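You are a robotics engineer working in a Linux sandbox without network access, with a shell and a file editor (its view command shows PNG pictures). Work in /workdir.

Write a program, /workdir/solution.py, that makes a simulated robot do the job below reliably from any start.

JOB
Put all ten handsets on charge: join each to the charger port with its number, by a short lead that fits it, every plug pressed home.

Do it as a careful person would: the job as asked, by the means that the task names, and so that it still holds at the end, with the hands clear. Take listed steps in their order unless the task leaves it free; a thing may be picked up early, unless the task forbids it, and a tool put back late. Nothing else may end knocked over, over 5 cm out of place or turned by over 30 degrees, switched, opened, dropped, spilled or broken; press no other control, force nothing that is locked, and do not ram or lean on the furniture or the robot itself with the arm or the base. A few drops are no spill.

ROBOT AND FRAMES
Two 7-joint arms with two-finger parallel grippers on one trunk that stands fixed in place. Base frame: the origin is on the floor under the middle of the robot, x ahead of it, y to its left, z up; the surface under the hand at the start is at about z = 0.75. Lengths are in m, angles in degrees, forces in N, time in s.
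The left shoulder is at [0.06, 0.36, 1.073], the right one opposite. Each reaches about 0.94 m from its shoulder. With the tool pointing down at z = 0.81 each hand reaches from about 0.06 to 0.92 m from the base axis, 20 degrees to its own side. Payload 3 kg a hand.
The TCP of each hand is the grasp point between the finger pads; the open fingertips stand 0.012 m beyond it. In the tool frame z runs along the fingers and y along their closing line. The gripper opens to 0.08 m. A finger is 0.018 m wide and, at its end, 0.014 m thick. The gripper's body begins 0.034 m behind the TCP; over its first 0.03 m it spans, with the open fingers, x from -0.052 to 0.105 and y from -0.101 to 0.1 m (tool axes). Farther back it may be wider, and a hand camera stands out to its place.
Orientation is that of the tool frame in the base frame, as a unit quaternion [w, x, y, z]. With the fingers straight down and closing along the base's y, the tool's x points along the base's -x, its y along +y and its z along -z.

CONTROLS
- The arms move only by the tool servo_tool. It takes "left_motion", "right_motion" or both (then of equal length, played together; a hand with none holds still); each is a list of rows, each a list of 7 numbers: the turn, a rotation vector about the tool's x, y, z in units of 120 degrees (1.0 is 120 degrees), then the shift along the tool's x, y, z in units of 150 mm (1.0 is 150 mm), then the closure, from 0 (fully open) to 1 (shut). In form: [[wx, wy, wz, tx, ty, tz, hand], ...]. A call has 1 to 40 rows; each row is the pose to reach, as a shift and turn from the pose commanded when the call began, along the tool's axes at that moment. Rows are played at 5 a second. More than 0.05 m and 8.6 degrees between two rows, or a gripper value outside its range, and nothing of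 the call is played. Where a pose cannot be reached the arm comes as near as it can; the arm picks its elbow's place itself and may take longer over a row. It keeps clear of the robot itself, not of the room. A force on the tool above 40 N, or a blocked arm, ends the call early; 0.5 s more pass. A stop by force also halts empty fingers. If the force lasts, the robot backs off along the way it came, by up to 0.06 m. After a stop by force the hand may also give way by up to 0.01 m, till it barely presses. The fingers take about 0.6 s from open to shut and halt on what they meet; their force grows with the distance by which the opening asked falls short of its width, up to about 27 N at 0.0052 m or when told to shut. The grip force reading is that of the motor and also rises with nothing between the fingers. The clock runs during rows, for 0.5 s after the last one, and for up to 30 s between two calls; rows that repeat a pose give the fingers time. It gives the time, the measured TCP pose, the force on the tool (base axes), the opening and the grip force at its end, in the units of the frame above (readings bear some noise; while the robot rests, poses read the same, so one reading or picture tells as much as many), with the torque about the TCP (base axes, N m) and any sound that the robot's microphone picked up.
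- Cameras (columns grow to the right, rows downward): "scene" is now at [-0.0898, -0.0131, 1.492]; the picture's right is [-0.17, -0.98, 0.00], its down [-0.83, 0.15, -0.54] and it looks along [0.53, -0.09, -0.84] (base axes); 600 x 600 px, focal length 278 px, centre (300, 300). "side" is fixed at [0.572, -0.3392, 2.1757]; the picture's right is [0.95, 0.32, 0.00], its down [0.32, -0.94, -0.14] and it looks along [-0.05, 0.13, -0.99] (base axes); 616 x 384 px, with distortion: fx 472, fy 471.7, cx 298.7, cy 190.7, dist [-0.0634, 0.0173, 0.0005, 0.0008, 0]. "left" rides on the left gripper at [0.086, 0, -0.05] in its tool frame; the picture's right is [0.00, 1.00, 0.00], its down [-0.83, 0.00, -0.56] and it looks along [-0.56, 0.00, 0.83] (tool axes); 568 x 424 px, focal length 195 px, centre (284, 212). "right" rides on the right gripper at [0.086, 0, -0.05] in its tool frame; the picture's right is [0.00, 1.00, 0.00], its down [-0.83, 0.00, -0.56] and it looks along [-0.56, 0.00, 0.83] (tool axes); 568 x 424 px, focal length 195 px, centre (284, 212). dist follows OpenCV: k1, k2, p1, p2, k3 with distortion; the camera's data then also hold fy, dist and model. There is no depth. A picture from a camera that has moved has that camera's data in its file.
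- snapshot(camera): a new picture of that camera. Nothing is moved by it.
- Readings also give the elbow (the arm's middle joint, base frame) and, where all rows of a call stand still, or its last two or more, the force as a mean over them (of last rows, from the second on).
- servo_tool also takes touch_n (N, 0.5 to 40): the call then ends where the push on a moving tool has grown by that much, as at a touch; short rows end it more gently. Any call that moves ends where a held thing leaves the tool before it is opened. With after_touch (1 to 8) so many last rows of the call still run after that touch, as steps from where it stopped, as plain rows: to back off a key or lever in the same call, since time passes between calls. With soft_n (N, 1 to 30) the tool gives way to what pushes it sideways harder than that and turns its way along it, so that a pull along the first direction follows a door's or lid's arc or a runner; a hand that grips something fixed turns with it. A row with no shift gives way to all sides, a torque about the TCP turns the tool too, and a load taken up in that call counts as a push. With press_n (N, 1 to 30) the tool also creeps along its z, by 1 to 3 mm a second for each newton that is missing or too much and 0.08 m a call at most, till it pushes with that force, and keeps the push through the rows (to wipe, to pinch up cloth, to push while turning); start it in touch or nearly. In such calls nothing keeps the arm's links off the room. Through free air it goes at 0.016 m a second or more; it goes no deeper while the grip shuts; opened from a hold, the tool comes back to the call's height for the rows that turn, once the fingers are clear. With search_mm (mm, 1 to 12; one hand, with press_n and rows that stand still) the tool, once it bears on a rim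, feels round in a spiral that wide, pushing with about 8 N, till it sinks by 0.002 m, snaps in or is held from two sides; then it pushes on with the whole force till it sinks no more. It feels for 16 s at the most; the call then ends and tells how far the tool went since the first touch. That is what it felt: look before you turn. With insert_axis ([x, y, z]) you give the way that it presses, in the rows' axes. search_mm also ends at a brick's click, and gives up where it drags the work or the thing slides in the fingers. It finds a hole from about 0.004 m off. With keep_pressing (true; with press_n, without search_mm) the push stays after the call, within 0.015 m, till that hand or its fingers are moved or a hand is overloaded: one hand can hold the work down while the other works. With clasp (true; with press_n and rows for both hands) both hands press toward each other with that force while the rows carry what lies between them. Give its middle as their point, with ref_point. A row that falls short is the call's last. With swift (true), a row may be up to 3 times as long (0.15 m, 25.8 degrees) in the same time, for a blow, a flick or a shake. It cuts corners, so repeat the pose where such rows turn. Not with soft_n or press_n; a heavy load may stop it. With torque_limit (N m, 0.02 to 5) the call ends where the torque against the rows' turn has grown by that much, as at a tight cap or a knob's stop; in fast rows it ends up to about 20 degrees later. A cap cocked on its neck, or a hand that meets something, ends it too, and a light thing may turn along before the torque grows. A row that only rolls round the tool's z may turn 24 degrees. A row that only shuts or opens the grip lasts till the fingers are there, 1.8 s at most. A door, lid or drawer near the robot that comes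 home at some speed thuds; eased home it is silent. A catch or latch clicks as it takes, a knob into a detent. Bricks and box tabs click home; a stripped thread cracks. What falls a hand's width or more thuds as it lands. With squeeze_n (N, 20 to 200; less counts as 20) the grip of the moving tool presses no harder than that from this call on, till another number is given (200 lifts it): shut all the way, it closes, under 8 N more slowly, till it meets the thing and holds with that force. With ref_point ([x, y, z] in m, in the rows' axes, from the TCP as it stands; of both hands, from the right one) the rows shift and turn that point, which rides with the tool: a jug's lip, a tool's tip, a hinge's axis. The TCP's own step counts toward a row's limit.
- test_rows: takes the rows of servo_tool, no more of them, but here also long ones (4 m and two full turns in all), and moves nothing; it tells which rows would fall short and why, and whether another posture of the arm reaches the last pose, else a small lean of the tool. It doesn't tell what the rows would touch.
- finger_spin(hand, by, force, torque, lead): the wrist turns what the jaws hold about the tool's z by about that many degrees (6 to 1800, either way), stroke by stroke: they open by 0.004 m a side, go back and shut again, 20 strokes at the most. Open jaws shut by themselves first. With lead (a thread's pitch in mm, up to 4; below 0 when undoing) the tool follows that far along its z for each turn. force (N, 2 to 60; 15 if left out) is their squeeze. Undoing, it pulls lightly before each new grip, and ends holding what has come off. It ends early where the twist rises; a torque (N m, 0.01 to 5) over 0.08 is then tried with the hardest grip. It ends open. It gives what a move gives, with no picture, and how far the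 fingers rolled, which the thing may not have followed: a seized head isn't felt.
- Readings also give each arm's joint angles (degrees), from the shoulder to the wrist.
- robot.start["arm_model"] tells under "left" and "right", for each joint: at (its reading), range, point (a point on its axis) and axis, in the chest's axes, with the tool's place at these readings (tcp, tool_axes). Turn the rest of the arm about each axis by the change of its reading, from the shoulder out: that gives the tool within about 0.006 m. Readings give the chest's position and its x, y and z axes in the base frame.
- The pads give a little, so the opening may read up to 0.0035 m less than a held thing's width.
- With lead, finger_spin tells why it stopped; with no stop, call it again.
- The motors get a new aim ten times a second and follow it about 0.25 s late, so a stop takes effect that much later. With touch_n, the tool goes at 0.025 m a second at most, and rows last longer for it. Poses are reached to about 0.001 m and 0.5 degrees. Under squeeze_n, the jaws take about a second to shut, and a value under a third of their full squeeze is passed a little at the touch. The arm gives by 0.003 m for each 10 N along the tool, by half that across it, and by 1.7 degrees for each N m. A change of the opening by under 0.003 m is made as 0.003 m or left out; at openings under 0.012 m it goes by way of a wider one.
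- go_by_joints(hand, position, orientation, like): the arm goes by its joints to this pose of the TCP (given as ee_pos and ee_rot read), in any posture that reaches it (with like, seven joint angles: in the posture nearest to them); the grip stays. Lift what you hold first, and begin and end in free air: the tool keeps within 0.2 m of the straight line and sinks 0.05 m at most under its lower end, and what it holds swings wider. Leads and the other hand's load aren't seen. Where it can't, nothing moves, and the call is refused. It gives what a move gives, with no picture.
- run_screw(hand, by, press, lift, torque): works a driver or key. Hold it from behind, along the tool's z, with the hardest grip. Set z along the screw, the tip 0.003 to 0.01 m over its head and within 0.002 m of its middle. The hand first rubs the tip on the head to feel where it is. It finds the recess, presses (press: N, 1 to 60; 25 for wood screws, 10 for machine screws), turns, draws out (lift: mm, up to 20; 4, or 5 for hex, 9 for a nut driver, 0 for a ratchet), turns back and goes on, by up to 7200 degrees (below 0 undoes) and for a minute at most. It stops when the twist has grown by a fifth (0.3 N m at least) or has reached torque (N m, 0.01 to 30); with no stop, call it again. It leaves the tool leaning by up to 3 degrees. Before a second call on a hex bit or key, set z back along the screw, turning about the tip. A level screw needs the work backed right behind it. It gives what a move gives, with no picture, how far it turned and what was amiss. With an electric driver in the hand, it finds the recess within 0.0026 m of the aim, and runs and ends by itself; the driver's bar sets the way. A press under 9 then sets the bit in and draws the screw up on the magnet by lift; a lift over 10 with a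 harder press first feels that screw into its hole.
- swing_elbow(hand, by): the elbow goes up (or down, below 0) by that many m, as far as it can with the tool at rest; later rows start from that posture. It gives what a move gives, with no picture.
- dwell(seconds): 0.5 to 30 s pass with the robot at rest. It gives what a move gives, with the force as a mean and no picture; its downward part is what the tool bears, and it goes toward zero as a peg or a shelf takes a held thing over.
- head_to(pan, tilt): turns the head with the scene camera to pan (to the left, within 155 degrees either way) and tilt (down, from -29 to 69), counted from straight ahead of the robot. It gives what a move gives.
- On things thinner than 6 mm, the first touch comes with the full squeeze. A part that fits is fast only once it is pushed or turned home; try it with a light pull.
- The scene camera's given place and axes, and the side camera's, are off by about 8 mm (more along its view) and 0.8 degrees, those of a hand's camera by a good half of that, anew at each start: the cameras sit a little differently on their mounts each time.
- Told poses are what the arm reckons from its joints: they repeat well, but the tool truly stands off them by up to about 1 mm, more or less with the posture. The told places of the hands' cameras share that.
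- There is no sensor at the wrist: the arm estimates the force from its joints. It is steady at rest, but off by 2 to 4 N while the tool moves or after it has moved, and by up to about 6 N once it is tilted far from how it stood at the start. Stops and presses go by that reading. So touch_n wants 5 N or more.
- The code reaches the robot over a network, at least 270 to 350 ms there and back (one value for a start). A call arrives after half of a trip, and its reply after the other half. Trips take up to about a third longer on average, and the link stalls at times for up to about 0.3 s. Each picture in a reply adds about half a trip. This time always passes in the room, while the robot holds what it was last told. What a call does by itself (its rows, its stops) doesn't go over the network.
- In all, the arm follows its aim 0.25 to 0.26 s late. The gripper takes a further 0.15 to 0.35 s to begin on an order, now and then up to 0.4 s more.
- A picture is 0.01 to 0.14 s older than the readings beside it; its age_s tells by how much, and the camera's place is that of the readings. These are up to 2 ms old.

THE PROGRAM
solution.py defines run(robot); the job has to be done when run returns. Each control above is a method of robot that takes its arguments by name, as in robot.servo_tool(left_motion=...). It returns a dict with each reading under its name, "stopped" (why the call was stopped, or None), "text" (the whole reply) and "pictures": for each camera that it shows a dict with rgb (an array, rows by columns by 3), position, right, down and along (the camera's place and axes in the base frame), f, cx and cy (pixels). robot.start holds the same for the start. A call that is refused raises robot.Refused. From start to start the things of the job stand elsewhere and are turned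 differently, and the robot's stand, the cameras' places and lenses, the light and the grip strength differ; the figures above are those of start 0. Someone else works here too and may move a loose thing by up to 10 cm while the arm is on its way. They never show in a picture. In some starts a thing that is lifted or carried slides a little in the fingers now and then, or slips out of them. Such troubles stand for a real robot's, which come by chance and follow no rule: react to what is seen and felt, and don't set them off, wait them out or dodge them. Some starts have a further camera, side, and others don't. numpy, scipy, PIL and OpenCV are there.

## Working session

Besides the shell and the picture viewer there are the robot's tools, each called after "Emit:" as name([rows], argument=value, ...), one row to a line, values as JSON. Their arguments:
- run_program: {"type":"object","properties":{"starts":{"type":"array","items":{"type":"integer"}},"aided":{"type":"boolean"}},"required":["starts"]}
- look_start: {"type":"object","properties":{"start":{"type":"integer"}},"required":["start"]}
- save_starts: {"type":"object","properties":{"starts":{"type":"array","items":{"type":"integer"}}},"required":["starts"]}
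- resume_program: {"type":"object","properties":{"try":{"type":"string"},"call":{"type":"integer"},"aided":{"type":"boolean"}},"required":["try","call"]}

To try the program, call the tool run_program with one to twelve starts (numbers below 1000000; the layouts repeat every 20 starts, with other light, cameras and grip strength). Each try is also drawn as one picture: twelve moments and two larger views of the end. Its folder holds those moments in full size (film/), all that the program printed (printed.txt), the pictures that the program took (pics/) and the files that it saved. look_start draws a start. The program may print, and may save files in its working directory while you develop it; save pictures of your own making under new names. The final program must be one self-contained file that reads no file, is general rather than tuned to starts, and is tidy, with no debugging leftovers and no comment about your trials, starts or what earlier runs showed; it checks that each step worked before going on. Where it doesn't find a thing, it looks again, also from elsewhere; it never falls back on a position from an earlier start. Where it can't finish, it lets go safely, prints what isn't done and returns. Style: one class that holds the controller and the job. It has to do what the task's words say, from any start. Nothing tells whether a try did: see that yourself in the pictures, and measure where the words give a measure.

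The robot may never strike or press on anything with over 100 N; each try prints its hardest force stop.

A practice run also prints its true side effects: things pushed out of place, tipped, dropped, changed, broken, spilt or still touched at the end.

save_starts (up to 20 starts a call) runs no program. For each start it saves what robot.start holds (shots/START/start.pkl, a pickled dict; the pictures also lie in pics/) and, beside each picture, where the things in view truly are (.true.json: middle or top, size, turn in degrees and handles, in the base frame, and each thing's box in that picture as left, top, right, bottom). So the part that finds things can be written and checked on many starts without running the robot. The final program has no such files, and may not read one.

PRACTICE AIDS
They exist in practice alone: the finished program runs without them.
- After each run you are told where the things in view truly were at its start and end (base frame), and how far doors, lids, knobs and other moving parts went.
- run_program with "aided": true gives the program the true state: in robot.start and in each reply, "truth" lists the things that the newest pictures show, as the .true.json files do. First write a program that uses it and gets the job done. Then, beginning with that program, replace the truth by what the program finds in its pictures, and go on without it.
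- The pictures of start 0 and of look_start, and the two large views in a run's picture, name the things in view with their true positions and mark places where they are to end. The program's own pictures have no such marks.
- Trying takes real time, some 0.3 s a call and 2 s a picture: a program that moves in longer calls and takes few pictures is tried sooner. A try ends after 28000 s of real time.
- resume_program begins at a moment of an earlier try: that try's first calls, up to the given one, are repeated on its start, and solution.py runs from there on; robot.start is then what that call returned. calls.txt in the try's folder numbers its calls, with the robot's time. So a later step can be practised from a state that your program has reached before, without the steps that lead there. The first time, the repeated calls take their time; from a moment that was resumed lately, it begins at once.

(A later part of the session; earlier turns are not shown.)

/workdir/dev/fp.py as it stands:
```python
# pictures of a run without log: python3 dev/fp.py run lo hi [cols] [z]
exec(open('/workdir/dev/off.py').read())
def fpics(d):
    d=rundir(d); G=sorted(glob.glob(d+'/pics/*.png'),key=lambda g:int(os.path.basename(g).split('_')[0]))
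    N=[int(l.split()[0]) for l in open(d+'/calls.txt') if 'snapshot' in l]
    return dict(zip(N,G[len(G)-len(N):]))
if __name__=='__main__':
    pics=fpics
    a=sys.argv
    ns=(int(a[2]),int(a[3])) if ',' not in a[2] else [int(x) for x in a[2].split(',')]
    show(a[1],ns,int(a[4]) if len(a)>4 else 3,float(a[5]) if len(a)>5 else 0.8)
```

Emit:
run_program(starts=[140,141,144,146,149,150,151,153,155,156,157,158])

```text
start 140: the program ran to its end; ended at 2662 s after 1280 calls; force stops 0; side effects: none; picture: runs/063_start140/film.png
truly, at the start (base frame, m): short white lead middle [0.637, 0.218, 0.752]; wide white plug middle [0.585, 0.145, 0.754], turned -2.0 degrees; narrow white plug middle [0.627, 0.15, 0.753], turned 107.0 degrees; short black lead middle [0.364, -0.5, 0.752]; wide black plug middle [0.348, -0.411, 0.754], turned 87.0 degrees; round-pin black plug middle [0.39, -0.413, 0.754], turned -109.0 degrees; short white lead middle [0.52, 0.238, 0.752]; wide white plug middle [0.5, 0.15, 0.754], turned -89.0 degrees; narrow white plug middle [0.542, 0.151, 0.753], turned 93.0 degrees; short white lead middle [0.38, 0.23, 0.756]; wide white plug middle [0.338, 0.153, 0.754], turned -105.0 degrees; narrow white plug middle [0.378, 0.142, 0.753], turned -79.0 degrees; short black lead middle [0.67, -0.494, 0.752]; wide black plug middle [0.67, -0.404, 0.754], turned 77.0 degrees; round-pin black plug middle [0.711, -0.414, 0.754], turned -118.0 degrees; short white lead middle [0.57, -0.426, 0.752]
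truly, at the end (base frame, m): short white lead middle [0.489, 0.076, 0.902]; wide white plug middle [0.482, 0.068, 0.79], turned -90.0 degrees; narrow white plug middle [0.557, 0.068, 0.914], turned 89.0 degrees; short black lead middle [0.536, -0.271, 0.87]; wide black plug middle [0.482, -0.236, 0.79], turned -90.0 degrees; round-pin black plug middle [0.558, -0.236, 0.884], turned -90.0 degrees; short white lead middle [0.525, -0.075, 0.88]; wide white plug middle [0.482, -0.046, 0.79], turned -89.0 degrees; narrow white plug middle [0.578, -0.052, 0.912], turned 79.0 degrees; short white lead middle [0.494, -0.212, 0.897]; wide white plug middle [0.462, -0.163, 0.788], turned -166.0 degrees; narrow white plug middle [0.556, -0.271, 0.916], turned 88.0 degrees; short black lead middle [0.486, -0.097, 0.898]; wide black plug middle [0.482, -0.084, 0.79], turned -90.0 degrees; round-pin black plug middle [0.557, -0.083, 0.885], turned -91.0 degrees; short white lead middle [0.518, 0.005, 0.867]
handset 3: the plug was not taken over
handset 5: the wide plug was not caught cleanly
handset 5: the plug did not go home
Not on charge: handsets [10]. A plug was heard to come out, but no empty hole was seen. A plug was heard to come out, but no empty hole was seen.

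start 141: the program ran to its end; ended at 2476 s after 1198 calls; force stops 0; side effects: none; picture: runs/063_start141/film.png
truly, at the start (base frame, m): short white lead middle [0.577, 0.189, 0.753]; wide white plug middle [0.587, 0.1, 0.754], turned -139.0 degrees; narrow white plug middle [0.626, 0.114, 0.753], turned -115.0 degrees; short black lead middle [0.303, -0.416, 0.755]; wide black plug middle [0.291, -0.324, 0.754], turned 75.0 degrees; round-pin black plug middle [0.332, -0.335, 0.754], turned -113.0 degrees; short white lead middle [0.553, 0.194, 0.754]; wide white plug middle [0.492, 0.127, 0.754], turned -133.0 degrees; narrow white plug middle [0.527, 0.111, 0.754], turned -121.0 degrees; short white lead middle [0.257, 0.25, 0.752]; wide white plug middle [0.276, 0.163, 0.754], turned -64.0 degrees; narrow white plug middle [0.314, 0.182, 0.753], turned 148.0 degrees; short black lead middle [0.65, -0.512, 0.752]; wide black plug middle [0.629, -0.424, 0.754], turned 90.0 degrees; round-pin black plug middle [0.671, -0.424, 0.754], turned -105.0 degrees; short white lead middle [0.506, -0.582, 0.752]
truly, at the end (base frame, m): short white lead middle [0.469, -0.086, 0.893]; wide white plug middle [0.432, -0.058, 0.79], turned -89.0 degrees; narrow white plug middle [0.508, -0.059, 0.914], turned 90.0 degrees; short black lead middle [0.448, -0.306, 0.887]; wide black plug middle [0.432, -0.286, 0.789], turned -90.0 degrees; round-pin black plug middle [0.508, -0.286, 0.884], turned -90.0 degrees; short white lead middle [0.439, -0.097, 0.904]; wide white plug middle [0.433, -0.096, 0.79], turned 89.0 degrees; narrow white plug middle [0.508, -0.096, 0.914], turned 90.0 degrees; short white lead middle [0.439, -0.304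, 0.898]; wide white plug middle [0.432, -0.323, 0.79], turned -90.0 degrees; narrow white plug middle [0.507, -0.324, 0.914], turned 88.0 degrees; short black lead middle [0.468, -0.112, 0.876]; wide black plug middle [0.432, -0.135, 0.79], turned -89.0 degrees; round-pin black plug middle [0.508, -0.134, 0.884], turned 90.0 degrees; short white lead middle [0.473, -0.204, 0.895]
handset 2: stopped in row 5 (left hand): the held thing left the tool; the commanded pose is now the measured one
handset 4: stopped in row 7 (right hand): the held thing left the tool; the commanded pose is now the measured one
All plugs were pressed home.

start 144: the program ran to its end; ended at 2177 s after 1010 calls; force stops 0; side effects: none; picture: runs/063_start144/film.png
truly, at the start (base frame, m): short white lead middle [0.648, 0.159, 0.752]; wide white plug middle [0.627, 0.072, 0.754], turned -90.0 degrees; narrow white plug middle [0.669, 0.072, 0.753], turned 93.0 degrees; short black lead middle [0.333, -0.407, 0.752]; wide black plug middle [0.287, -0.329, 0.754], turned 107.0 degrees; round-pin black plug middle [0.327, -0.317, 0.754], turned -75.0 degrees; short white lead middle [0.469, 0.213, 0.752]; wide white plug middle [0.458, 0.124, 0.754], turned -84.0 degrees; narrow white plug middle [0.5, 0.129, 0.753], turned 99.0 degrees; short white lead middle [0.27, 0.164, 0.752]; wide white plug middle [0.289, 0.077, 0.754], turned -64.0 degrees; narrow white plug middle [0.327, 0.095, 0.753], turned 119.0 degrees; short black lead middle [0.626, -0.52, 0.753]; wide black plug middle [0.615, -0.429, 0.754], turned 84.0 degrees; round-pin black plug middle [0.657, -0.436, 0.754], turned -16.0 degrees; short white lead middle [0.59, -0.52, 0.753]
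truly, at the end (base frame, m): short white lead middle [0.463, -0.095, 0.89]; wide white plug middle [0.432, -0.058, 0.79], turned -89.0 degrees; narrow white plug middle [0.508, -0.059, 0.914], turned 90.0 degrees; short black lead middle [0.474, -0.32, 0.872]; wide black plug middle [0.432, -0.286, 0.79], turned -90.0 degrees; round-pin black plug middle [0.508, -0.286, 0.884], turned -90.0 degrees; short white lead middle [0.443, -0.119, 0.905]; wide white plug middle [0.432, -0.096, 0.79], turned -89.0 degrees; narrow white plug middle [0.508, -0.096, 0.914], turned 90.0 degrees; short white lead middle [0.443, -0.299, 0.902]; wide white plug middle [0.432, -0.323, 0.79], turned -90.0 degrees; narrow white plug middle [0.508, -0.324, 0.914], turned 89.0 degrees; short black lead middle [0.471, 0.015, 0.877]; wide black plug middle [0.433, -0.02, 0.79], turned -89.0 degrees; round-pin black plug middle [0.508, -0.02, 0.884], turned 90.0 degrees; short white lead middle [0.465, -0.013, 0.896]
handset 3: the fingers shut on nothing
All plugs were pressed home.

start 146: the program ran to its end; ended at 2074 s after 1017 calls; force stops 0; side effects: none; picture: runs/063_start146/film.png
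truly, at the start (base frame, m): short white lead middle [0.651, 0.181, 0.752]; wide white plug middle [0.625, 0.095, 0.754], turned -93.0 degrees; narrow white plug middle [0.667, 0.093, 0.753], turned 90.0 degrees; short black lead middle [0.32, -0.441, 0.752]; wide black plug middle [0.314, -0.35, 0.754], turned 80.0 degrees; round-pin black plug middle [0.356, -0.358, 0.754], turned -114.0 degrees; short white lead middle [0.454, 0.201, 0.752]; wide white plug middle [0.45, 0.111, 0.754], turned -79.0 degrees; narrow white plug middle [0.491, 0.12, 0.753], turned 104.0 degrees; short white lead middle [0.283, 0.112, 0.752]; wide white plug middle [0.311, 0.027, 0.754], turned -58.0 degrees; narrow white plug middle [0.347, 0.049, 0.753], turned 124.0 degrees; short black lead middle [0.607, -0.527, 0.752]; wide black plug middle [0.62, -0.438, 0.754], turned 64.0 degrees; round-pin black plug middle [0.659, -0.453, 0.754], turned -127.0 degrees; short white lead middle [0.6, -0.446, 0.753]
truly, at the end (base frame, m): short white lead middle [0.441, 0.041, 0.896]; wide white plug middle [0.432, 0.018, 0.79], turned -90.0 degrees; narrow white plug middle [0.508, 0.018, 0.914], turned 90.0 degrees; short black lead middle [0.477, -0.321, 0.871]; wide black plug middle [0.432, -0.286, 0.79], turned -90.0 degrees; round-pin black plug middle [0.508, -0.286, 0.884], turned -90.0 degrees; short white lead middle [0.443, -0.12, 0.905]; wide white plug middle [0.432, -0.096, 0.79], turned -90.0 degrees; narrow white plug middle [0.508, -0.097, 0.914], turned 90.0 degrees; short white lead middle [0.447, -0.294, 0.897]; wide white plug middle [0.432, -0.324, 0.79], turned -90.0 degrees; narrow white plug middle [0.508, -0.323, 0.914], turned 89.0 degrees; short black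 lead middle [0.459, -0.049, 0.882]; wide black plug middle [0.432, -0.02, 0.79], turned -90.0 degrees; round-pin black plug middle [0.508, -0.02, 0.883], turned -90.0 degrees; short white lead middle [0.472, -0.201, 0.898]
handset 10: stopped in row 4 (right hand): the held thing left the tool; the commanded pose is now the measured one
handset 10: stopped in row 7 (right hand): the held thing left the tool; the commanded pose is now the measured one
handset 2: the plug does not lie squarely in the fingers
handset 1: stopped in row 7 (right hand): the held thing left the tool; the commanded pose is now the measured one
All plugs were pressed home.

start 149: the program ran to its end; ended at 2117 s after 1010 calls; force stops 0; side effects: none; picture: runs/063_start149/film.png
truly, at the start (base frame, m): short white lead middle [0.592, 0.106, 0.753]; wide white plug middle [0.607, 0.018, 0.754], turned -63.0 degrees; narrow white plug middle [0.644, 0.037, 0.753], turned 145.0 degrees; short black lead middle [0.287, -0.533, 0.752]; wide black plug middle [0.295, -0.443, 0.754], turned 71.0 degrees; round-pin black plug middle [0.335, -0.456, 0.754], turned -123.0 degrees; short white lead middle [0.463, 0.231, 0.752]; wide white plug middle [0.447, 0.143, 0.754], turned -86.0 degrees; narrow white plug middle [0.489, 0.146, 0.753], turned 96.0 degrees; short white lead middle [0.339, 0.093, 0.752]; wide white plug middle [0.281, 0.024, 0.754], turned -119.0 degrees; narrow white plug middle [0.319, 0.006, 0.753], turned 66.0 degrees; short black lead middle [0.599, -0.455, 0.752]; wide black plug middle [0.603, -0.365, 0.754], turned 70.0 degrees; round-pin black plug middle [0.644, -0.377, 0.754], turned -115.0 degrees; short white lead middle [0.603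, -0.541, 0.753]
truly, at the end (base frame, m): short white lead middle [0.451, -0.092, 0.899]; wide white plug middle [0.432, -0.058, 0.789], turned -89.0 degrees; narrow white plug middle [0.508, -0.058, 0.914], turned 90.0 degrees; short black lead middle [0.476, -0.322, 0.871]; wide black plug middle [0.432, -0.286, 0.79], turned -90.0 degrees; round-pin black plug middle [0.508, -0.286, 0.884], turned -90.0 degrees; short white lead middle [0.443, -0.119, 0.905]; wide white plug middle [0.432, -0.096, 0.79], turned -90.0 degrees; narrow white plug middle [0.508, -0.096, 0.914], turned 90.0 degrees; short white lead middle [0.445, -0.329, 0.881]; wide white plug middle [0.432, -0.324, 0.79], turned -90.0 degrees; narrow white plug middle [0.508, -0.324, 0.914], turned 90.0 degrees; short black lead middle [0.475, 0.014, 0.877]; wide black plug middle [0.432, -0.02, 0.79], turned -89.0 degrees; round-pin black plug middle [0.508, -0.02, 0.884], turned 90.0 degrees; short white lead middle [0.471, -0.2, 0.894]
All plugs were pressed home.

start 150: the program ran to its end; ended at 2065 s after 996 calls; force stops 0; side effects: none; picture: runs/063_start150/film.png
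truly, at the start (base frame, m): short white lead middle [0.629, 0.173, 0.752]; wide white plug middle [0.599, 0.088, 0.754], turned -96.0 degrees; narrow white plug middle [0.64, 0.084, 0.753], turned 87.0 degrees; short black lead middle [0.254, -0.47, 0.752]; wide black plug middle [0.277, -0.382, 0.754], turned 62.0 degrees; round-pin black plug middle [0.316, -0.404, 0.755], turned 61.0 degrees; short white lead middle [0.454, 0.226, 0.752]; wide white plug middle [0.454, 0.137, 0.754], turned -76.0 degrees; narrow white plug middle [0.495, 0.147, 0.753], turned 107.0 degrees; short white lead middle [0.331, 0.201, 0.752]; wide white plug middle [0.293, 0.12, 0.754], turned -101.0 degrees; narrow white plug middle [0.334, 0.112, 0.753], turned 94.0 degrees; short black lead middle [0.62, -0.46, 0.752]; wide black plug middle [0.588, -0.374, 0.754], turned 82.0 degrees; round-pin black plug middle [0.63, -0.372, 0.754], turned -91.0 degrees; short white lead middle [0.589, -0.532, 0.752]
truly, at the end (base frame, m): short white lead middle [0.44, -0.113, 0.907]; wide white plug middle [0.432, -0.096, 0.79], turned -89.0 degrees; narrow white plug middle [0.509, -0.096, 0.914], turned 90.0 degrees; short black lead middle [0.473, -0.322, 0.873]; wide black plug middle [0.432, -0.286, 0.789], turned -90.0 degrees; round-pin black plug middle [0.508, -0.286, 0.883], turned -90.0 degrees; short white lead middle [0.444, -0.149, 0.902]; wide white plug middle [0.432, -0.172, 0.79], turned -90.0 degrees; narrow white plug middle [0.509, -0.172, 0.914], turned 89.0 degrees; short white lead middle [0.446, -0.298, 0.899]; wide white plug middle [0.432, -0.324, 0.79], turned -90.0 degrees; narrow white plug middle [0.508, -0.324, 0.914], turned 90.0 degrees; short black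 lead middle [0.471, 0.02, 0.873]; wide black plug middle [0.432, -0.02, 0.79], turned -90.0 degrees; round-pin black plug middle [0.508, -0.02, 0.884], turned 90.0 degrees; short white lead middle [0.477, -0.093, 0.894]
handset 1: the plug has slipped
All plugs were pressed home.

start 151: the program ran to its end; ended at 2018 s after 970 calls; force stops 0; side effects: none; picture: runs/063_start151/film.png
truly, at the start (base frame, m): short white lead middle [0.615, 0.17, 0.752]; wide white plug middle [0.615, 0.077, 0.754], turned -83.0 degrees; narrow white plug middle [0.659, 0.094, 0.754], turned -77.0 degrees; short black lead middle [0.322, -0.591, 0.752]; wide black plug middle [0.277, -0.512, 0.754], turned 106.0 degrees; round-pin black plug middle [0.318, -0.501, 0.754], turned -88.0 degrees; short white lead middle [0.513, 0.165, 0.752]; wide white plug middle [0.517, 0.076, 0.754], turned -74.0 degrees; narrow white plug middle [0.557, 0.088, 0.753], turned 109.0 degrees; short white lead middle [0.266, 0.037, 0.752]; wide white plug middle [0.275, -0.052, 0.754], turned -70.0 degrees; narrow white plug middle [0.315, -0.037, 0.753], turned 113.0 degrees; short black lead middle [0.612, -0.456, 0.752]; wide black plug middle [0.598, -0.366, 0.754], turned 80.0 degrees; round-pin black plug middle [0.639, -0.37, 0.754], turned -99.0 degrees; short white lead middle [0.575, -0.587, 0.752]
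truly, at the end (base frame, m): short white lead middle [0.461, -0.195, 0.879]; wide white plug middle [0.432, -0.222, 0.79], turned -89.0 degrees; narrow white plug middle [0.508, -0.222, 0.914], turned 90.0 degrees; short black lead middle [0.475, -0.367, 0.87]; wide black plug middle [0.432, -0.336, 0.79], turned -89.0 degrees; round-pin black plug middle [0.508, -0.336, 0.884], turned -90.0 degrees; short white lead middle [0.441, -0.125, 0.908]; wide white plug middle [0.432, -0.108, 0.79], turned -90.0 degrees; narrow white plug middle [0.508, -0.108, 0.914], turned 90.0 degrees; short white lead middle [0.44, -0.359, 0.904]; wide white plug middle [0.432, -0.374, 0.79], turned -89.0 degrees; narrow white plug middle [0.509, -0.374, 0.914], turned 89.0 degrees; short black lead middle [0.477, -0.296, 0.871]; wide black plug middle [0.432, -0.26, 0.79], turned -90.0 degrees; round-pin black plug middle [0.508, -0.26, 0.884], turned -91.0 degrees; short white lead middle [0.471, -0.179, 0.896]
handset 4: stopped in row 7 (right hand): the held thing left the tool; the commanded pose is now the measured one
All plugs were pressed home.

start 153: the program ran to its end; ended at 1870 s after 914 calls; force stops 0; side effects: none; picture: runs/063_start153/film.png
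truly, at the start (base frame, m): short white lead middle [0.769, 0.152, 0.752]; wide white plug middle [0.724, 0.076, 0.754], turned -113.0 degrees; narrow white plug middle [0.764, 0.062, 0.753], turned 69.0 degrees; short black lead middle [0.454, -0.532, 0.753]; wide black plug middle [0.393, -0.465, 0.755], turned 121.0 degrees; round-pin black plug middle [0.429, -0.446, 0.754], turned -27.0 degrees; short white lead middle [0.599, 0.205, 0.752]; wide white plug middle [0.584, 0.117, 0.754], turned -86.0 degrees; narrow white plug middle [0.626, 0.12, 0.753], turned 97.0 degrees; short white lead middle [0.366, 0.065, 0.752]; wide white plug middle [0.387, -0.022, 0.754], turned -63.0 degrees; narrow white plug middle [0.424, -0.003, 0.753], turned 122.0 degrees; short black lead middle [0.688, -0.632, 0.753]; wide black plug middle [0.668, -0.543, 0.754], turned 88.0 degrees; round-pin black plug middle [0.71, -0.544, 0.754], turned -6.0 degrees; short white lead middle [0.674, -0.564, 0.752]
truly, at the end (base frame, m): short white lead middle [0.534, -0.032, 0.904]; wide white plug middle [0.532, -0.032, 0.79], turned -90.0 degrees; narrow white plug middle [0.608, -0.032, 0.914], turned 90.0 degrees; short black lead middle [0.553, -0.366, 0.883]; wide black plug middle [0.532, -0.336, 0.79], turned 90.0 degrees; short white lead middle [0.545, -0.084, 0.899]; wide white plug middle [0.532, -0.108, 0.79], turned -90.0 degrees; narrow white plug middle [0.608, -0.108, 0.914], turned 90.0 degrees; short white lead middle [0.567, -0.418, 0.884]; wide white plug middle [0.532, -0.374, 0.79], turned 90.0 degrees; narrow white plug middle [0.608, -0.374, 0.914], turned 90.0 degrees; short black lead middle [0.566, -0.108, 0.883]; wide black plug middle [0.532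, -0.07, 0.79], turned -90.0 degrees; round-pin black plug middle [0.608, -0.07, 0.884], turned -90.0 degrees; short white lead middle [0.555, -0.171, 0.854]; wide white plug middle [0.494, -0.113, 0.76], turned 179.0 degrees
Not on charge: handsets [4].

start 155: the program ran to its end; ended at 2005 s after 961 calls; force stops 0; side effects: none; picture: runs/063_start155/film.png
truly, at the start (base frame, m): short white lead middle [0.599, 0.242, 0.753]; wide white plug middle [0.628, 0.158, 0.755], turned -59.0 degrees; narrow white plug middle [0.662, 0.178, 0.753], turned 58.0 degrees; short black lead middle [0.326, -0.55, 0.752]; wide black plug middle [0.287, -0.468, 0.754], turned 102.0 degrees; round-pin black plug middle [0.328, -0.46, 0.754], turned -93.0 degrees; short white lead middle [0.496, 0.245, 0.752]; wide white plug middle [0.452, 0.168, 0.754], turned -106.0 degrees; narrow white plug middle [0.492, 0.156, 0.753], turned 77.0 degrees; short white lead middle [0.312, 0.231, 0.752]; wide white plug middle [0.271, 0.152, 0.754], turned -104.0 degrees; narrow white plug middle [0.311, 0.142, 0.753], turned 79.0 degrees; short black lead middle [0.663, -0.533, 0.752]; wide black plug middle [0.627, -0.45, 0.754], turned 100.0 degrees; round-pin black plug middle [0.668, -0.443, 0.754], turned -94.0 degrees; short white lead middle [0.505, -0.504, 0.752]
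truly, at the end (base frame, m): short white lead middle [0.436, -0.178, 0.907]; wide white plug middle [0.432, -0.172, 0.79], turned -89.0 degrees; narrow white plug middle [0.508, -0.172, 0.914], turned 90.0 degrees; short black lead middle [0.477, -0.321, 0.871]; wide black plug middle [0.432, -0.286, 0.79], turned -89.0 degrees; round-pin black plug middle [0.508, -0.286, 0.884], turned -90.0 degrees; short white lead middle [0.452, -0.09, 0.902]; wide white plug middle [0.432, -0.058, 0.79], turned -89.0 degrees; narrow white plug middle [0.508, -0.058, 0.914], turned 89.0 degrees; short white lead middle [0.442, -0.3, 0.902]; wide white plug middle [0.432, -0.323, 0.79], turned -90.0 degrees; narrow white plug middle [0.509, -0.324, 0.914], turned 89.0 degrees; short black lead middle [0.475, -0.17, 0.872]; wide black plug middle [0.432, -0.134, 0.79], turned -89.0 degrees; round-pin black plug middle [0.508, -0.134, 0.884], turned -89.0 degrees; short white lead middle [0.475, 0.018, 0.897]
All plugs were pressed home.

start 156: the program ran to its end; ended at 2153 s after 1014 calls; force stops 0; side effects: none; picture: runs/063_start156/film.png
truly, at the start (base frame, m): short white lead middle [0.637, 0.202, 0.752]; wide white plug middle [0.621, 0.114, 0.754], turned -87.0 degrees; narrow white plug middle [0.663, 0.117, 0.753], turned 96.0 degrees; short black lead middle [0.373, -0.458, 0.753]; wide black plug middle [0.313, -0.392, 0.754], turned 119.0 degrees; round-pin black plug middle [0.349, -0.372, 0.754], turned -61.0 degrees; short white lead middle [0.453, 0.218, 0.752]; wide white plug middle [0.454, 0.129, 0.754], turned -75.0 degrees; narrow white plug middle [0.495, 0.14, 0.753], turned 107.0 degrees; short white lead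 middle [0.344, 0.207, 0.752]; wide white plug middle [0.296, 0.134, 0.754], turned -111.0 degrees; narrow white plug middle [0.33, 0.118, 0.753], turned 71.0 degrees; short black lead middle [0.631, -0.586, 0.752]; wide black plug middle [0.61, -0.498, 0.754], turned 90.0 degrees; round-pin black plug middle [0.652, -0.498, 0.754], turned -105.0 degrees; short white lead middle [0.596, -0.436, 0.752]
truly, at the end (base frame, m): short white lead middle [0.451, -0.021, 0.897]; wide white plug middle [0.432, 0.018, 0.79], turned 89.0 degrees; narrow white plug middle [0.509, 0.018, 0.914], turned 90.0 degrees; short black lead middle [0.483, -0.304, 0.891]; wide black plug middle [0.432, -0.286, 0.79], turned -90.0 degrees; round-pin black plug middle [0.508, -0.286, 0.884], turned -90.0 degrees; short white lead middle [0.444, -0.121, 0.904]; wide white plug middle [0.432, -0.096, 0.789], turned -89.0 degrees; narrow white plug middle [0.508, -0.096, 0.914], turned 90.0 degrees; short white lead middle [0.441, -0.229, 0.903]; wide white plug middle [0.432, -0.248, 0.79], turned -90.0 degrees; narrow white plug middle [0.508, -0.247, 0.914], turned 89.0 degrees; short black lead middle [0.465, -0.051, 0.876]; wide black plug middle [0.433, -0.02, 0.79], turned -89.0 degrees; round-pin black plug middle [0.508, -0.02, 0.884], turned -34.0 degrees; short white lead middle [0.466, -0.088, 0.9]
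handset 1: the plug was not taken over
All plugs were pressed home.

start 157: the program ran to its end; ended at 2126 s after 996 calls; force stops 2, the hardest at 40 N; side effects: none; picture: runs/063_start157/film.png
truly, at the start (base frame, m): short white lead middle [0.656, 0.244, 0.752]; wide white plug middle [0.611, 0.167, 0.754], turned -104.0 degrees; narrow white plug middle [0.664, 0.152, 0.753], turned 101.0 degrees; short black lead middle [0.363, -0.414, 0.752]; wide black plug middle [0.316, -0.336, 0.754], turned 104.0 degrees; round-pin black plug middle [0.356, -0.324, 0.754], turned -81.0 degrees; short white lead middle [0.49, 0.205, 0.752]; wide white plug middle [0.504, 0.105, 0.754], turned -39.0 degrees; narrow white plug middle [0.546, 0.148, 0.753], turned 61.0 degrees; short white lead middle [0.288, 0.079, 0.752]; wide white plug middle [0.283, -0.01, 0.754], turned -80.0 degrees; narrow white plug middle [0.324, -0.002, 0.753], turned 103.0 degrees; short black lead middle [0.606, -0.445, 0.752]; wide black plug middle [0.611, -0.355, 0.754], turned 69.0 degrees; round-pin black plug middle [0.651, -0.366, 0.754], turned -120.0 degrees; short white lead middle [0.564, -0.546, 0.752]
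truly, at the end (base frame, m): short white lead middle [0.455, -0.093, 0.897]; wide white plug middle [0.432, -0.058, 0.79], turned -89.0 degrees; narrow white plug middle [0.509, -0.059, 0.914], turned 90.0 degrees; short black lead middle [0.475, -0.246, 0.872]; wide black plug middle [0.432, -0.21, 0.79], turned -90.0 degrees; round-pin black plug middle [0.508, -0.21, 0.884], turned -90.0 degrees; short white lead middle [0.441, -0.113, 0.908]; wide white plug middle [0.432, -0.096, 0.79], turned -89.0 degrees; narrow white plug middle [0.508, -0.096, 0.914], turned 90.0 degrees; short white lead middle [0.464, -0.291, 0.883]; wide white plug middle [0.432, -0.324, 0.79], turned -90.0 degrees; narrow white plug middle [0.508, -0.324, 0.914], turned 89.0 degrees; short black lead middle [0.478, -0.114, 0.88]; wide black plug middle [0.432, -0.134, 0.79], turned -90.0 degrees; round-pin black plug middle [0.508, -0.135, 0.884], turned 90.0 degrees; short white lead middle [0.44, 0.03, 0.905]
handset 2: stopped (right hand): the force on the tool passed its limit at 40 N (the readings are from after the stop); the commanded pose is now the measured one
All plugs were pressed home.

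start 158: the program ran to its end; ended at 2265 s after 1054 calls; force stops 3, the hardest at 40 N; side effects: none; picture: runs/063_start158/film.png
truly, at the start (base frame, m): short white lead middle [0.666, 0.04, 0.752]; wide white plug middle [0.614, -0.032, 0.754], turned -119.0 degrees; narrow white plug middle [0.652, -0.05, 0.753], turned 63.0 degrees; short black lead middle [0.335, -0.485, 0.752]; wide black plug middle [0.308, -0.399, 0.754], turned 94.0 degrees; round-pin black plug middle [0.349, -0.396, 0.754], turned -101.0 degrees; short white lead middle [0.469, 0.163, 0.752]; wide white plug middle [0.452, 0.075, 0.754], turned -87.0 degrees; narrow white plug middle [0.494, 0.078, 0.753], turned 96.0 degrees; short white lead middle [0.295, 0.178, 0.752]; wide white plug middle [0.271, 0.092, 0.754], turned -92.0 degrees; narrow white plug middle [0.313, 0.091, 0.753], turned 95.0 degrees; short black lead middle [0.614, -0.595, 0.752]; wide black plug middle [0.623, -0.505, 0.754], turned 66.0 degrees; round-pin black plug middle [0.663, -0.519, 0.754], turned -122.0 degrees; short white lead middle [0.608, -0.486, 0.752]
truly, at the end (base frame, m): short white lead middle [0.444, -0.128, 0.905]; wide white plug middle [0.432, -0.108, 0.789], turned -89.0 degrees; narrow white plug middle [0.507, -0.109, 0.914], turned 90.0 degrees; short black lead middle [0.474, -0.365, 0.869]; wide black plug middle [0.432, -0.336, 0.79], turned -90.0 degrees; short white lead middle [0.437, -0.143, 0.905]; wide white plug middle [0.432, -0.146, 0.79], turned -90.0 degrees; narrow white plug middle [0.508, -0.146, 0.914], turned 89.0 degrees; short white lead middle [0.443, -0.351, 0.901]; wide white plug middle [0.432, -0.374, 0.79],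 turned -90.0 degrees; narrow white plug middle [0.508, -0.374, 0.914], turned 89.0 degrees; short black lead middle [0.468, -0.109, 0.883]; wide black plug middle [0.432, -0.07, 0.79], turned -89.0 degrees; round-pin black plug middle [0.508, -0.07, 0.883], turned -90.0 degrees; short white lead middle [0.485, -0.032, 0.894]; wide white plug middle [0.432, -0.032, 0.79], turned -90.0 degrees
handset 3: stopped in row 1 (right hand): the force on the tool passed its limit at 40 N (the readings are from after the stop); the commanded pose is now the measured one
handset 3: stopped in row 1 (right hand): the force on the tool passed its limit at 40 N (the readings are from after the stop); the commanded pose is now the measured one
handset 1: stopped in row 1 (right hand): the force on the tool passed its limit at 40 N (the readings are from after the stop); the commanded pose is now the measured one
handset 1: the fingers shut on nothing
All plugs were pressed home.
```

```bash
cd /workdir; ls runs | tail -13; cmp solution.py tmp/final_f2.py && echo same; python3 - <<'E'
exec(open('/workdir/dev/fp.py').read().split("if __name__")[0])
for r in ('063_start153','063_start140'):
    P=fpics(r); print(r,[(k,os.path.basename(v).split('_')[1][0]) for k,v in P.items()])
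E
```

```text
062_start7
063_start140
063_start141
063_start144
063_start146
063_start149
063_start150
063_start151
063_start153
063_start155
063_start156
063_start157
063_start158
same
063_start153 [(2, 'l'), (3, 'r'), (5, 'r'), (9, 'r'), (11, 'r'), (13, 'r'), (15, 'r'), (20, 'l'), (22, 'l'), (24, 'l'), (26, 'l'), (29, 'l'), (32, 'l'), (37, 'r'), (40, 'r'), (44, 'r'), (48, 'r'), (59, 'r'), (64, 'l'), (87, 'l'), (91, 'l'), (119, 'r'), (124, 'l'), (161, 'l'), (165, 'l'), (190, 'r'), (194, 'r'), (198, 'r'), (212, 'r'), (216, 'r'), (251, 'l'), (255, 'l'), (283, 'r'), (288, 'l'), (293, 'r'), (329, 'l'), (333, 'l'), (358, 'r'), (363, 'l'), (375, 'r'), (379, 'r'), (415, 'l'), (419, 'l'), (444, 'r'), (448, 'r'), (453, 'l'), (466, 'r'), (470, 'r'), (506, 'l'), (510, 'l'), (535, 'r'), (539, 'r'), (543, 'r'), (568, 'l'), (572, 'l'), (599, 'l'), (603, 'l'), (615, 'r'), (618, 'r'), (653, 'l'), (656, 'l'), (667, 'l'), (670, 'l'), (674, 'l'), (699, 'r'), (704, 'l'), (716, 'r'), (719, 'r'), (755, 'r'), (757, 'r'), (759, 'r'), (761, 'r'), (763, 'r'), (766, 'l'), (768, 'l'), (770, 'l'), (772, 'l'), (775, 'l'), (779, 'l'), (807, 'r'), (812, 'l'), (817, 'r'), (828, 'r'), (832, 'r'), (867, 'l'), (871, 'l'), (896, 'r'), (898, 'r'), (900, 'r'), (902, 'r'), (904, 'r'), (907, 'l'), (909, 'l'), (911, 'l'), (913, 'l')]
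063_start140 [(2, 'l'), (3, 'r'), (5, 'r'), (9, 'r'), (11, 'r'), (13, 'r'), (15, 'r'), (20, 'l'), (22, 'l'), (24, 'l'), (26, 'l'), (29, 'l'), (32, 'l'), (37, 'r'), (40, 'r'), (44, 'r'), (49, 'l'), (61, 'r'), (65, 'r'), (91, 'l'), (95, 'l'), (120, 'r'), (125, 'l'), (130, 'r'), (167, 'l'), (171, 'l'), (200, 'r'), (204, 'r'), (208, 'r'), (222, 'r'), (226, 'r'), (280, 'l'), (283, 'l'), (287, 'l'), (311, 'r'), (313, 'r'), (315, 'r'), (318, 'r'), (323, 'l'), (328, 'r'), (364, 'l'), (368, 'l'), (393, 'r'), (398, 'l'), (410, 'r'), (414, 'r'), (450, 'l'), (454, 'l'), (479, 'r'), (483, 'r'), (488, 'l'), (500, 'r'), (504, 'r'), (587, 'l'), (590, 'l'), (594, 'l'), (607, 'l'), (611, 'l'), (638, 'r'), (640, 'r'), (642, 'r'), (644, 'r'), (647, 'l'), (650, 'r'), (652, 'r'), (654, 'r'), (656, 'r'), (659, 'l'), (663, 'r'), (668, 'l'), (680, 'r'), (684, 'r'), (705, 'l'), (709, 'l'), (734, 'r'), (739, 'l'), (743, 'l'), (755, 'r'), (759, 'r'), (795, 'l'), (799, 'l'), (810, 'l'), (814, 'l'), (839, 'r'), (843, 'r'), (847, 'r'), (858, 'r'), (861, 'r'), (897, 'l'), (900, 'l'), (926, 'l'), (930, 'l'), (958, 'r'), (963, 'l'), (967, 'l'), (979, 'r'), (983, 'r'), (1021, 'l'), (1025, 'l'), (1051, 'l'), (1054, 'l'), (1057, 'l'), (1085, 'r'), (1089, 'r'), (1092, 'r'), (1104, 'r'), (1107, 'r'), (1143, 'l'), (1147, 'l'), (1193, 'r'), (1195, 'r'), (1197, 'r'), (1199, 'r'), (1202, 'l'), (1204, 'l'), (1206, 'l'), (1208, 'l'), (1210, 'l'), (1213, 'l'), (1218, 'r'), (1230, 'l'), (1234, 'l'), (1262, 'r'), (1264, 'r'), (1266, 'r'), (1268, 'r'), (1271, 'l'), (1273, 'l'), (1275, 'l'), (1277, 'l'), (1279, 'l')]
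```

View /workdir/runs/063_start153/film.png

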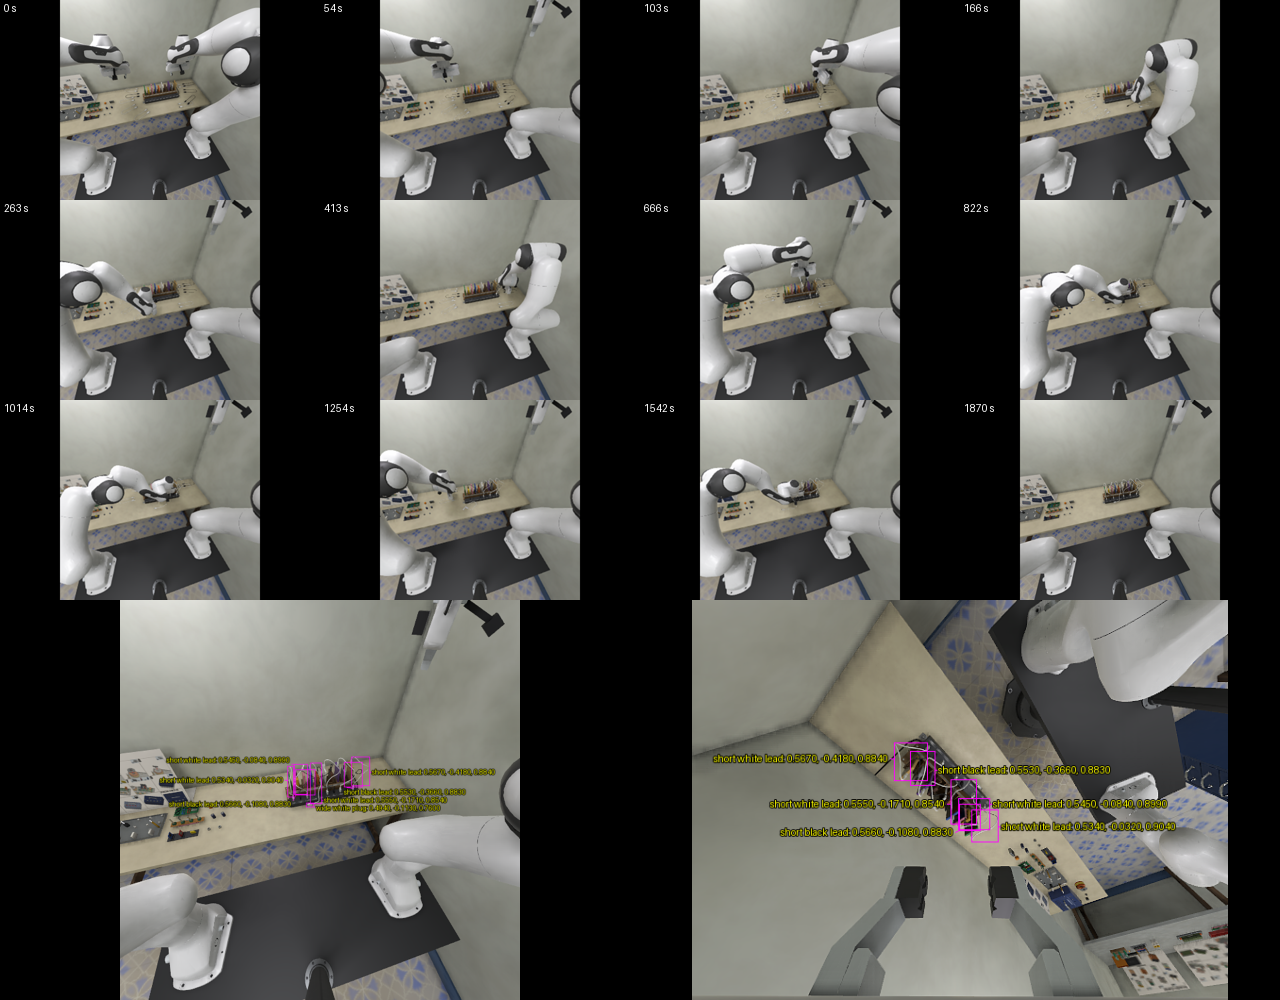

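```bash
cd /workdir; sed -n 719,756p runs/063_start153/calls.txt | tr '\n' ';'; echo; python3 dev/fp.py 063_start153 704,716,763,768,770,779 3 3 1; sed -n 60,100p dev/dbg.py | cut -c1-220; cat dev/j6.py | cut -c1-200 | tail -40
```

```text
719 1498.8 s snapshot;720 1501.0 s servo_tool;721 1503.2 s servo_tool;722 1504.7 s servo_tool;723 1511.2 s servo_tool;724 1514.3 s go_by_joints;725 1517.0 s servo_tool;726 1518.4 s servo_tool;727 1520.2 s servo_tool;728 1521.6 s servo_tool;729 1523.3 s servo_tool;730 1524.6 s servo_tool;731 1527.3 s go_by_joints;732 1529.4 s servo_tool;733 1533.5 s servo_tool;734 1534.5 s servo_tool;735 1538.4 s servo_tool;736 1539.8 s servo_tool;737 1540.9 s servo_tool;738 1541.9 s servo_tool;739 1543.0 s servo_tool;740 1544.0 s servo_tool;741 1545.0 s servo_tool;742 1546.1 s servo_tool;743 1547.1 s servo_tool;744 1548.1 s servo_tool;745 1549.1 s servo_tool;746 1550.2 s servo_tool;747 1551.2 s servo_tool;748 1552.2 s servo_tool;749 1553.3 s servo_tool;750 1554.4 s servo_tool;751 1555.4 s servo_tool;752 1557.2 s servo_tool;753 1561.1 s go_by_joints;754 1563.5 s go_by_joints;755 1563.8 s snapshot;756 1565.2 s servo_tool;
            s.peek('scene', *[h for h in HANDS if s.pose(h)[0][2] < 1.2])
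    def press_home(s, hand, hole):
        s.peek(hand); return super().press_home(hand, hole)
    def peek(s, *cams):
        for c in cams:
            r = s.call('snapshot', camera=c)
            T = [t for t in r.get('truth') or [] if t['centre'][2] > 0.758 and 'plug' in t['name'] and s.PEEK]
            if T: s.log('    TRUTH', *['%s %s y%s t%s;' % (t['name'][:7], t['centre'], t.get('yaw'), t.get('tilt')) for t in T])
    def look(s, hand):
        v = super().look(hand)
        pickle.dump(dict(vars(v), rgb=None, clear=int(v.clear[:, 100].sum()), tag=s.stack[-1] if s.stack else '', mount=s.mount[hand], origin=s.origin, yaw=s.yaw, truth=s.truth), open('v%04d.pkl' % s.n, 'wb'))
        return v

STATE = None
def verdict(j):
    """truth of standing plugs seen in the newest pictures"""
    T = [t for t in j.truth if 'plug' in t['name'] and t['centre'][2] > 0.775]
    out = []
    for t in sorted(T, key=lambda t: (-round(j.local(np.array(t['centre']))[1] / PITCH - .5), t['centre'][2])):
        u, v, z = j.local(np.array(t['centre']))
        out.append('%d%s:%d/%s' % (round(5.5 - v / PITCH), t['name'][0], round(z * 1000), t.get('tilt')))
    return ' '.join(out)
import builtins
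def quiet(*a, **k):
    if not (a and str(a[0]).startswith('handset')): builtins.print(*a, **k)
def run(robot):
    j = Dbg(robot)
    globals()['print'] = quiet
    try:
        if STATE:
            import base64, zlib
            vars(j).update(pickle.loads(zlib.decompress(base64.b64decode(STATE))))
        else:
            j.survey()
            j.log(j.origin, j.yaw, j.mount, [(s.colour, j.local(s.socket)) for s in j.slots])
        fails = 0
        for slot in j.order() * 2:
            if slot.ends_in == 2: continue
            j.limit = j.state['t'] + 750
            j.connect(slot)
            j.peek('right'); j.log('< VERDICT', verdict(j))
            fails += slot.ends_in < 2
            if fails > 2 or j.state["t"] > 2700: break
        for hand in HANDS: j.park(hand)
        j.peek('scene'); j.log('< VERDICT', verdict(j))
        j.log('END')
        print([s.ends_in + 10 * s.hanging for s in j.slots], round(j.state['t']), dict(j.heard), j.doubts)
    except Exception:
        j.limit = 1e9
        traceback.print_exc(limit=-2)
        j.peek('left', 'right', 'scene')
```

View /workdir/tmp/m.png

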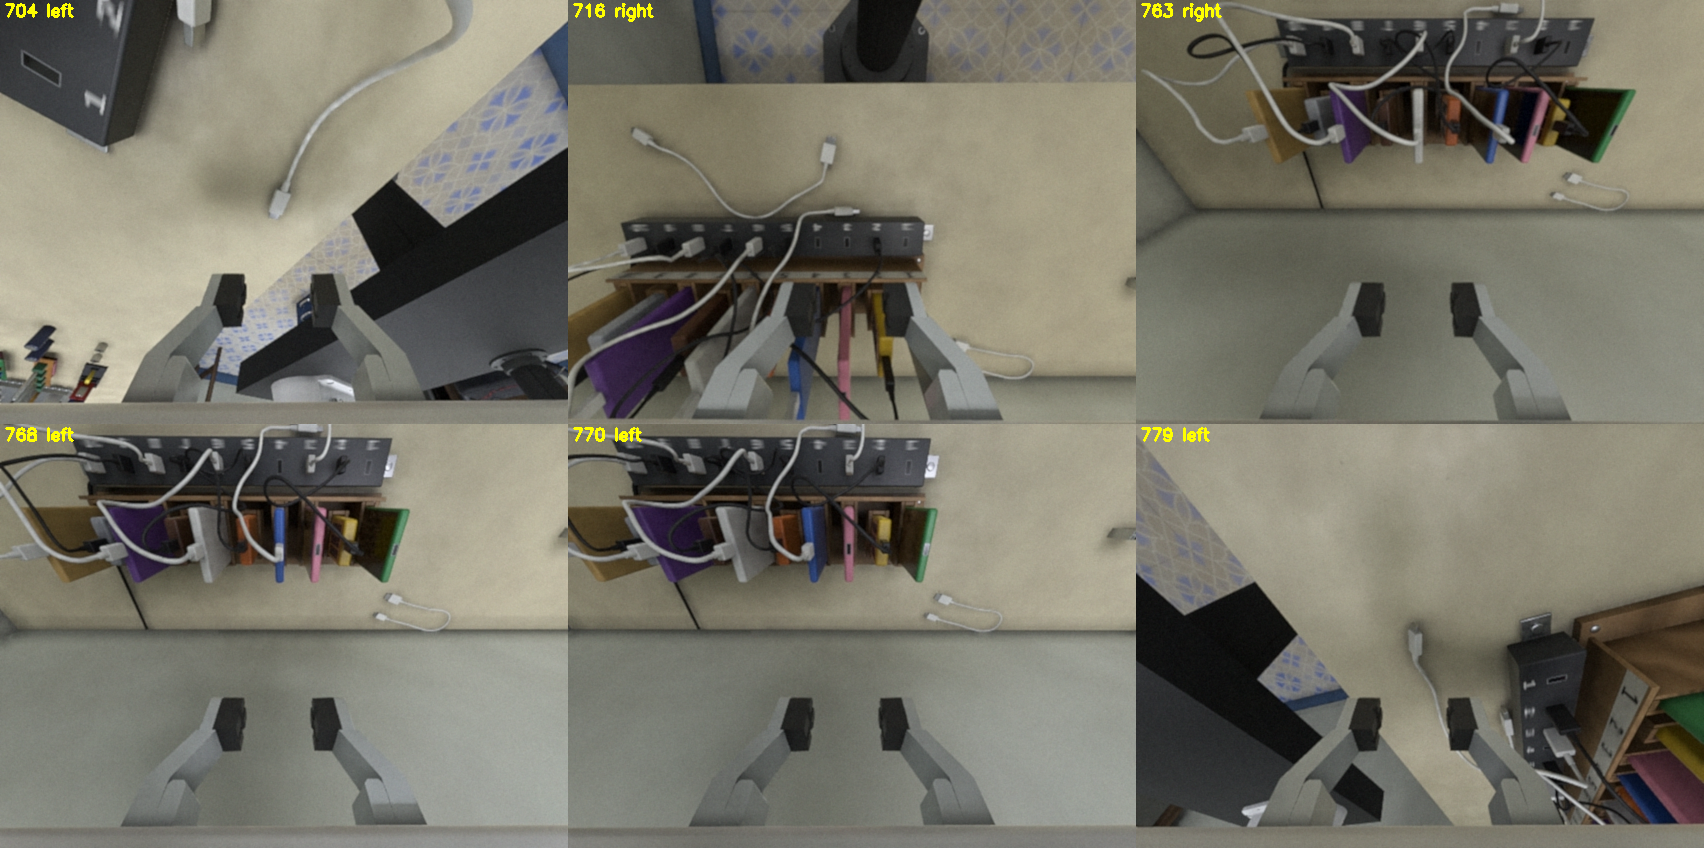

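```bash
cd /workdir; sed -n 672,705p runs/063_start153/calls.txt | tr '\n' ';'; echo; python3 dev/fp.py 063_start153 653,667,670,674,699,704 3 3 1; cat runs/063_start153/pics/*699* 2>/dev/null | head -0
```

```text
672 1390.4 s go_by_joints;673 1392.3 s servo_tool;674 1392.6 s snapshot;675 1395.1 s servo_tool;676 1397.3 s servo_tool;677 1398.7 s servo_tool;678 1404.3 s servo_tool;679 1407.0 s go_by_joints;680 1409.4 s servo_tool;681 1410.8 s servo_tool;682 1414.0 s servo_tool;683 1415.5 s servo_tool;684 1416.9 s servo_tool;685 1418.6 s servo_tool;686 1420.0 s servo_tool;687 1421.6 s servo_tool;688 1426.2 s go_by_joints;689 1429.3 s servo_tool;690 1430.9 s servo_tool;691 1438.6 s servo_tool;692 1440.0 s servo_tool;693 1442.0 s servo_tool;694 1443.5 s servo_tool;695 1444.9 s servo_tool;696 1446.5 s servo_tool;697 1448.0 s servo_tool;698 1449.5 s servo_tool;699 1449.8 s snapshot;700 1452.6 s servo_tool;701 1455.7 s go_by_joints;702 1459.8 s go_by_joints;703 1461.7 s servo_tool;704 1462.0 s snapshot;705 1464.5 s servo_tool;
```

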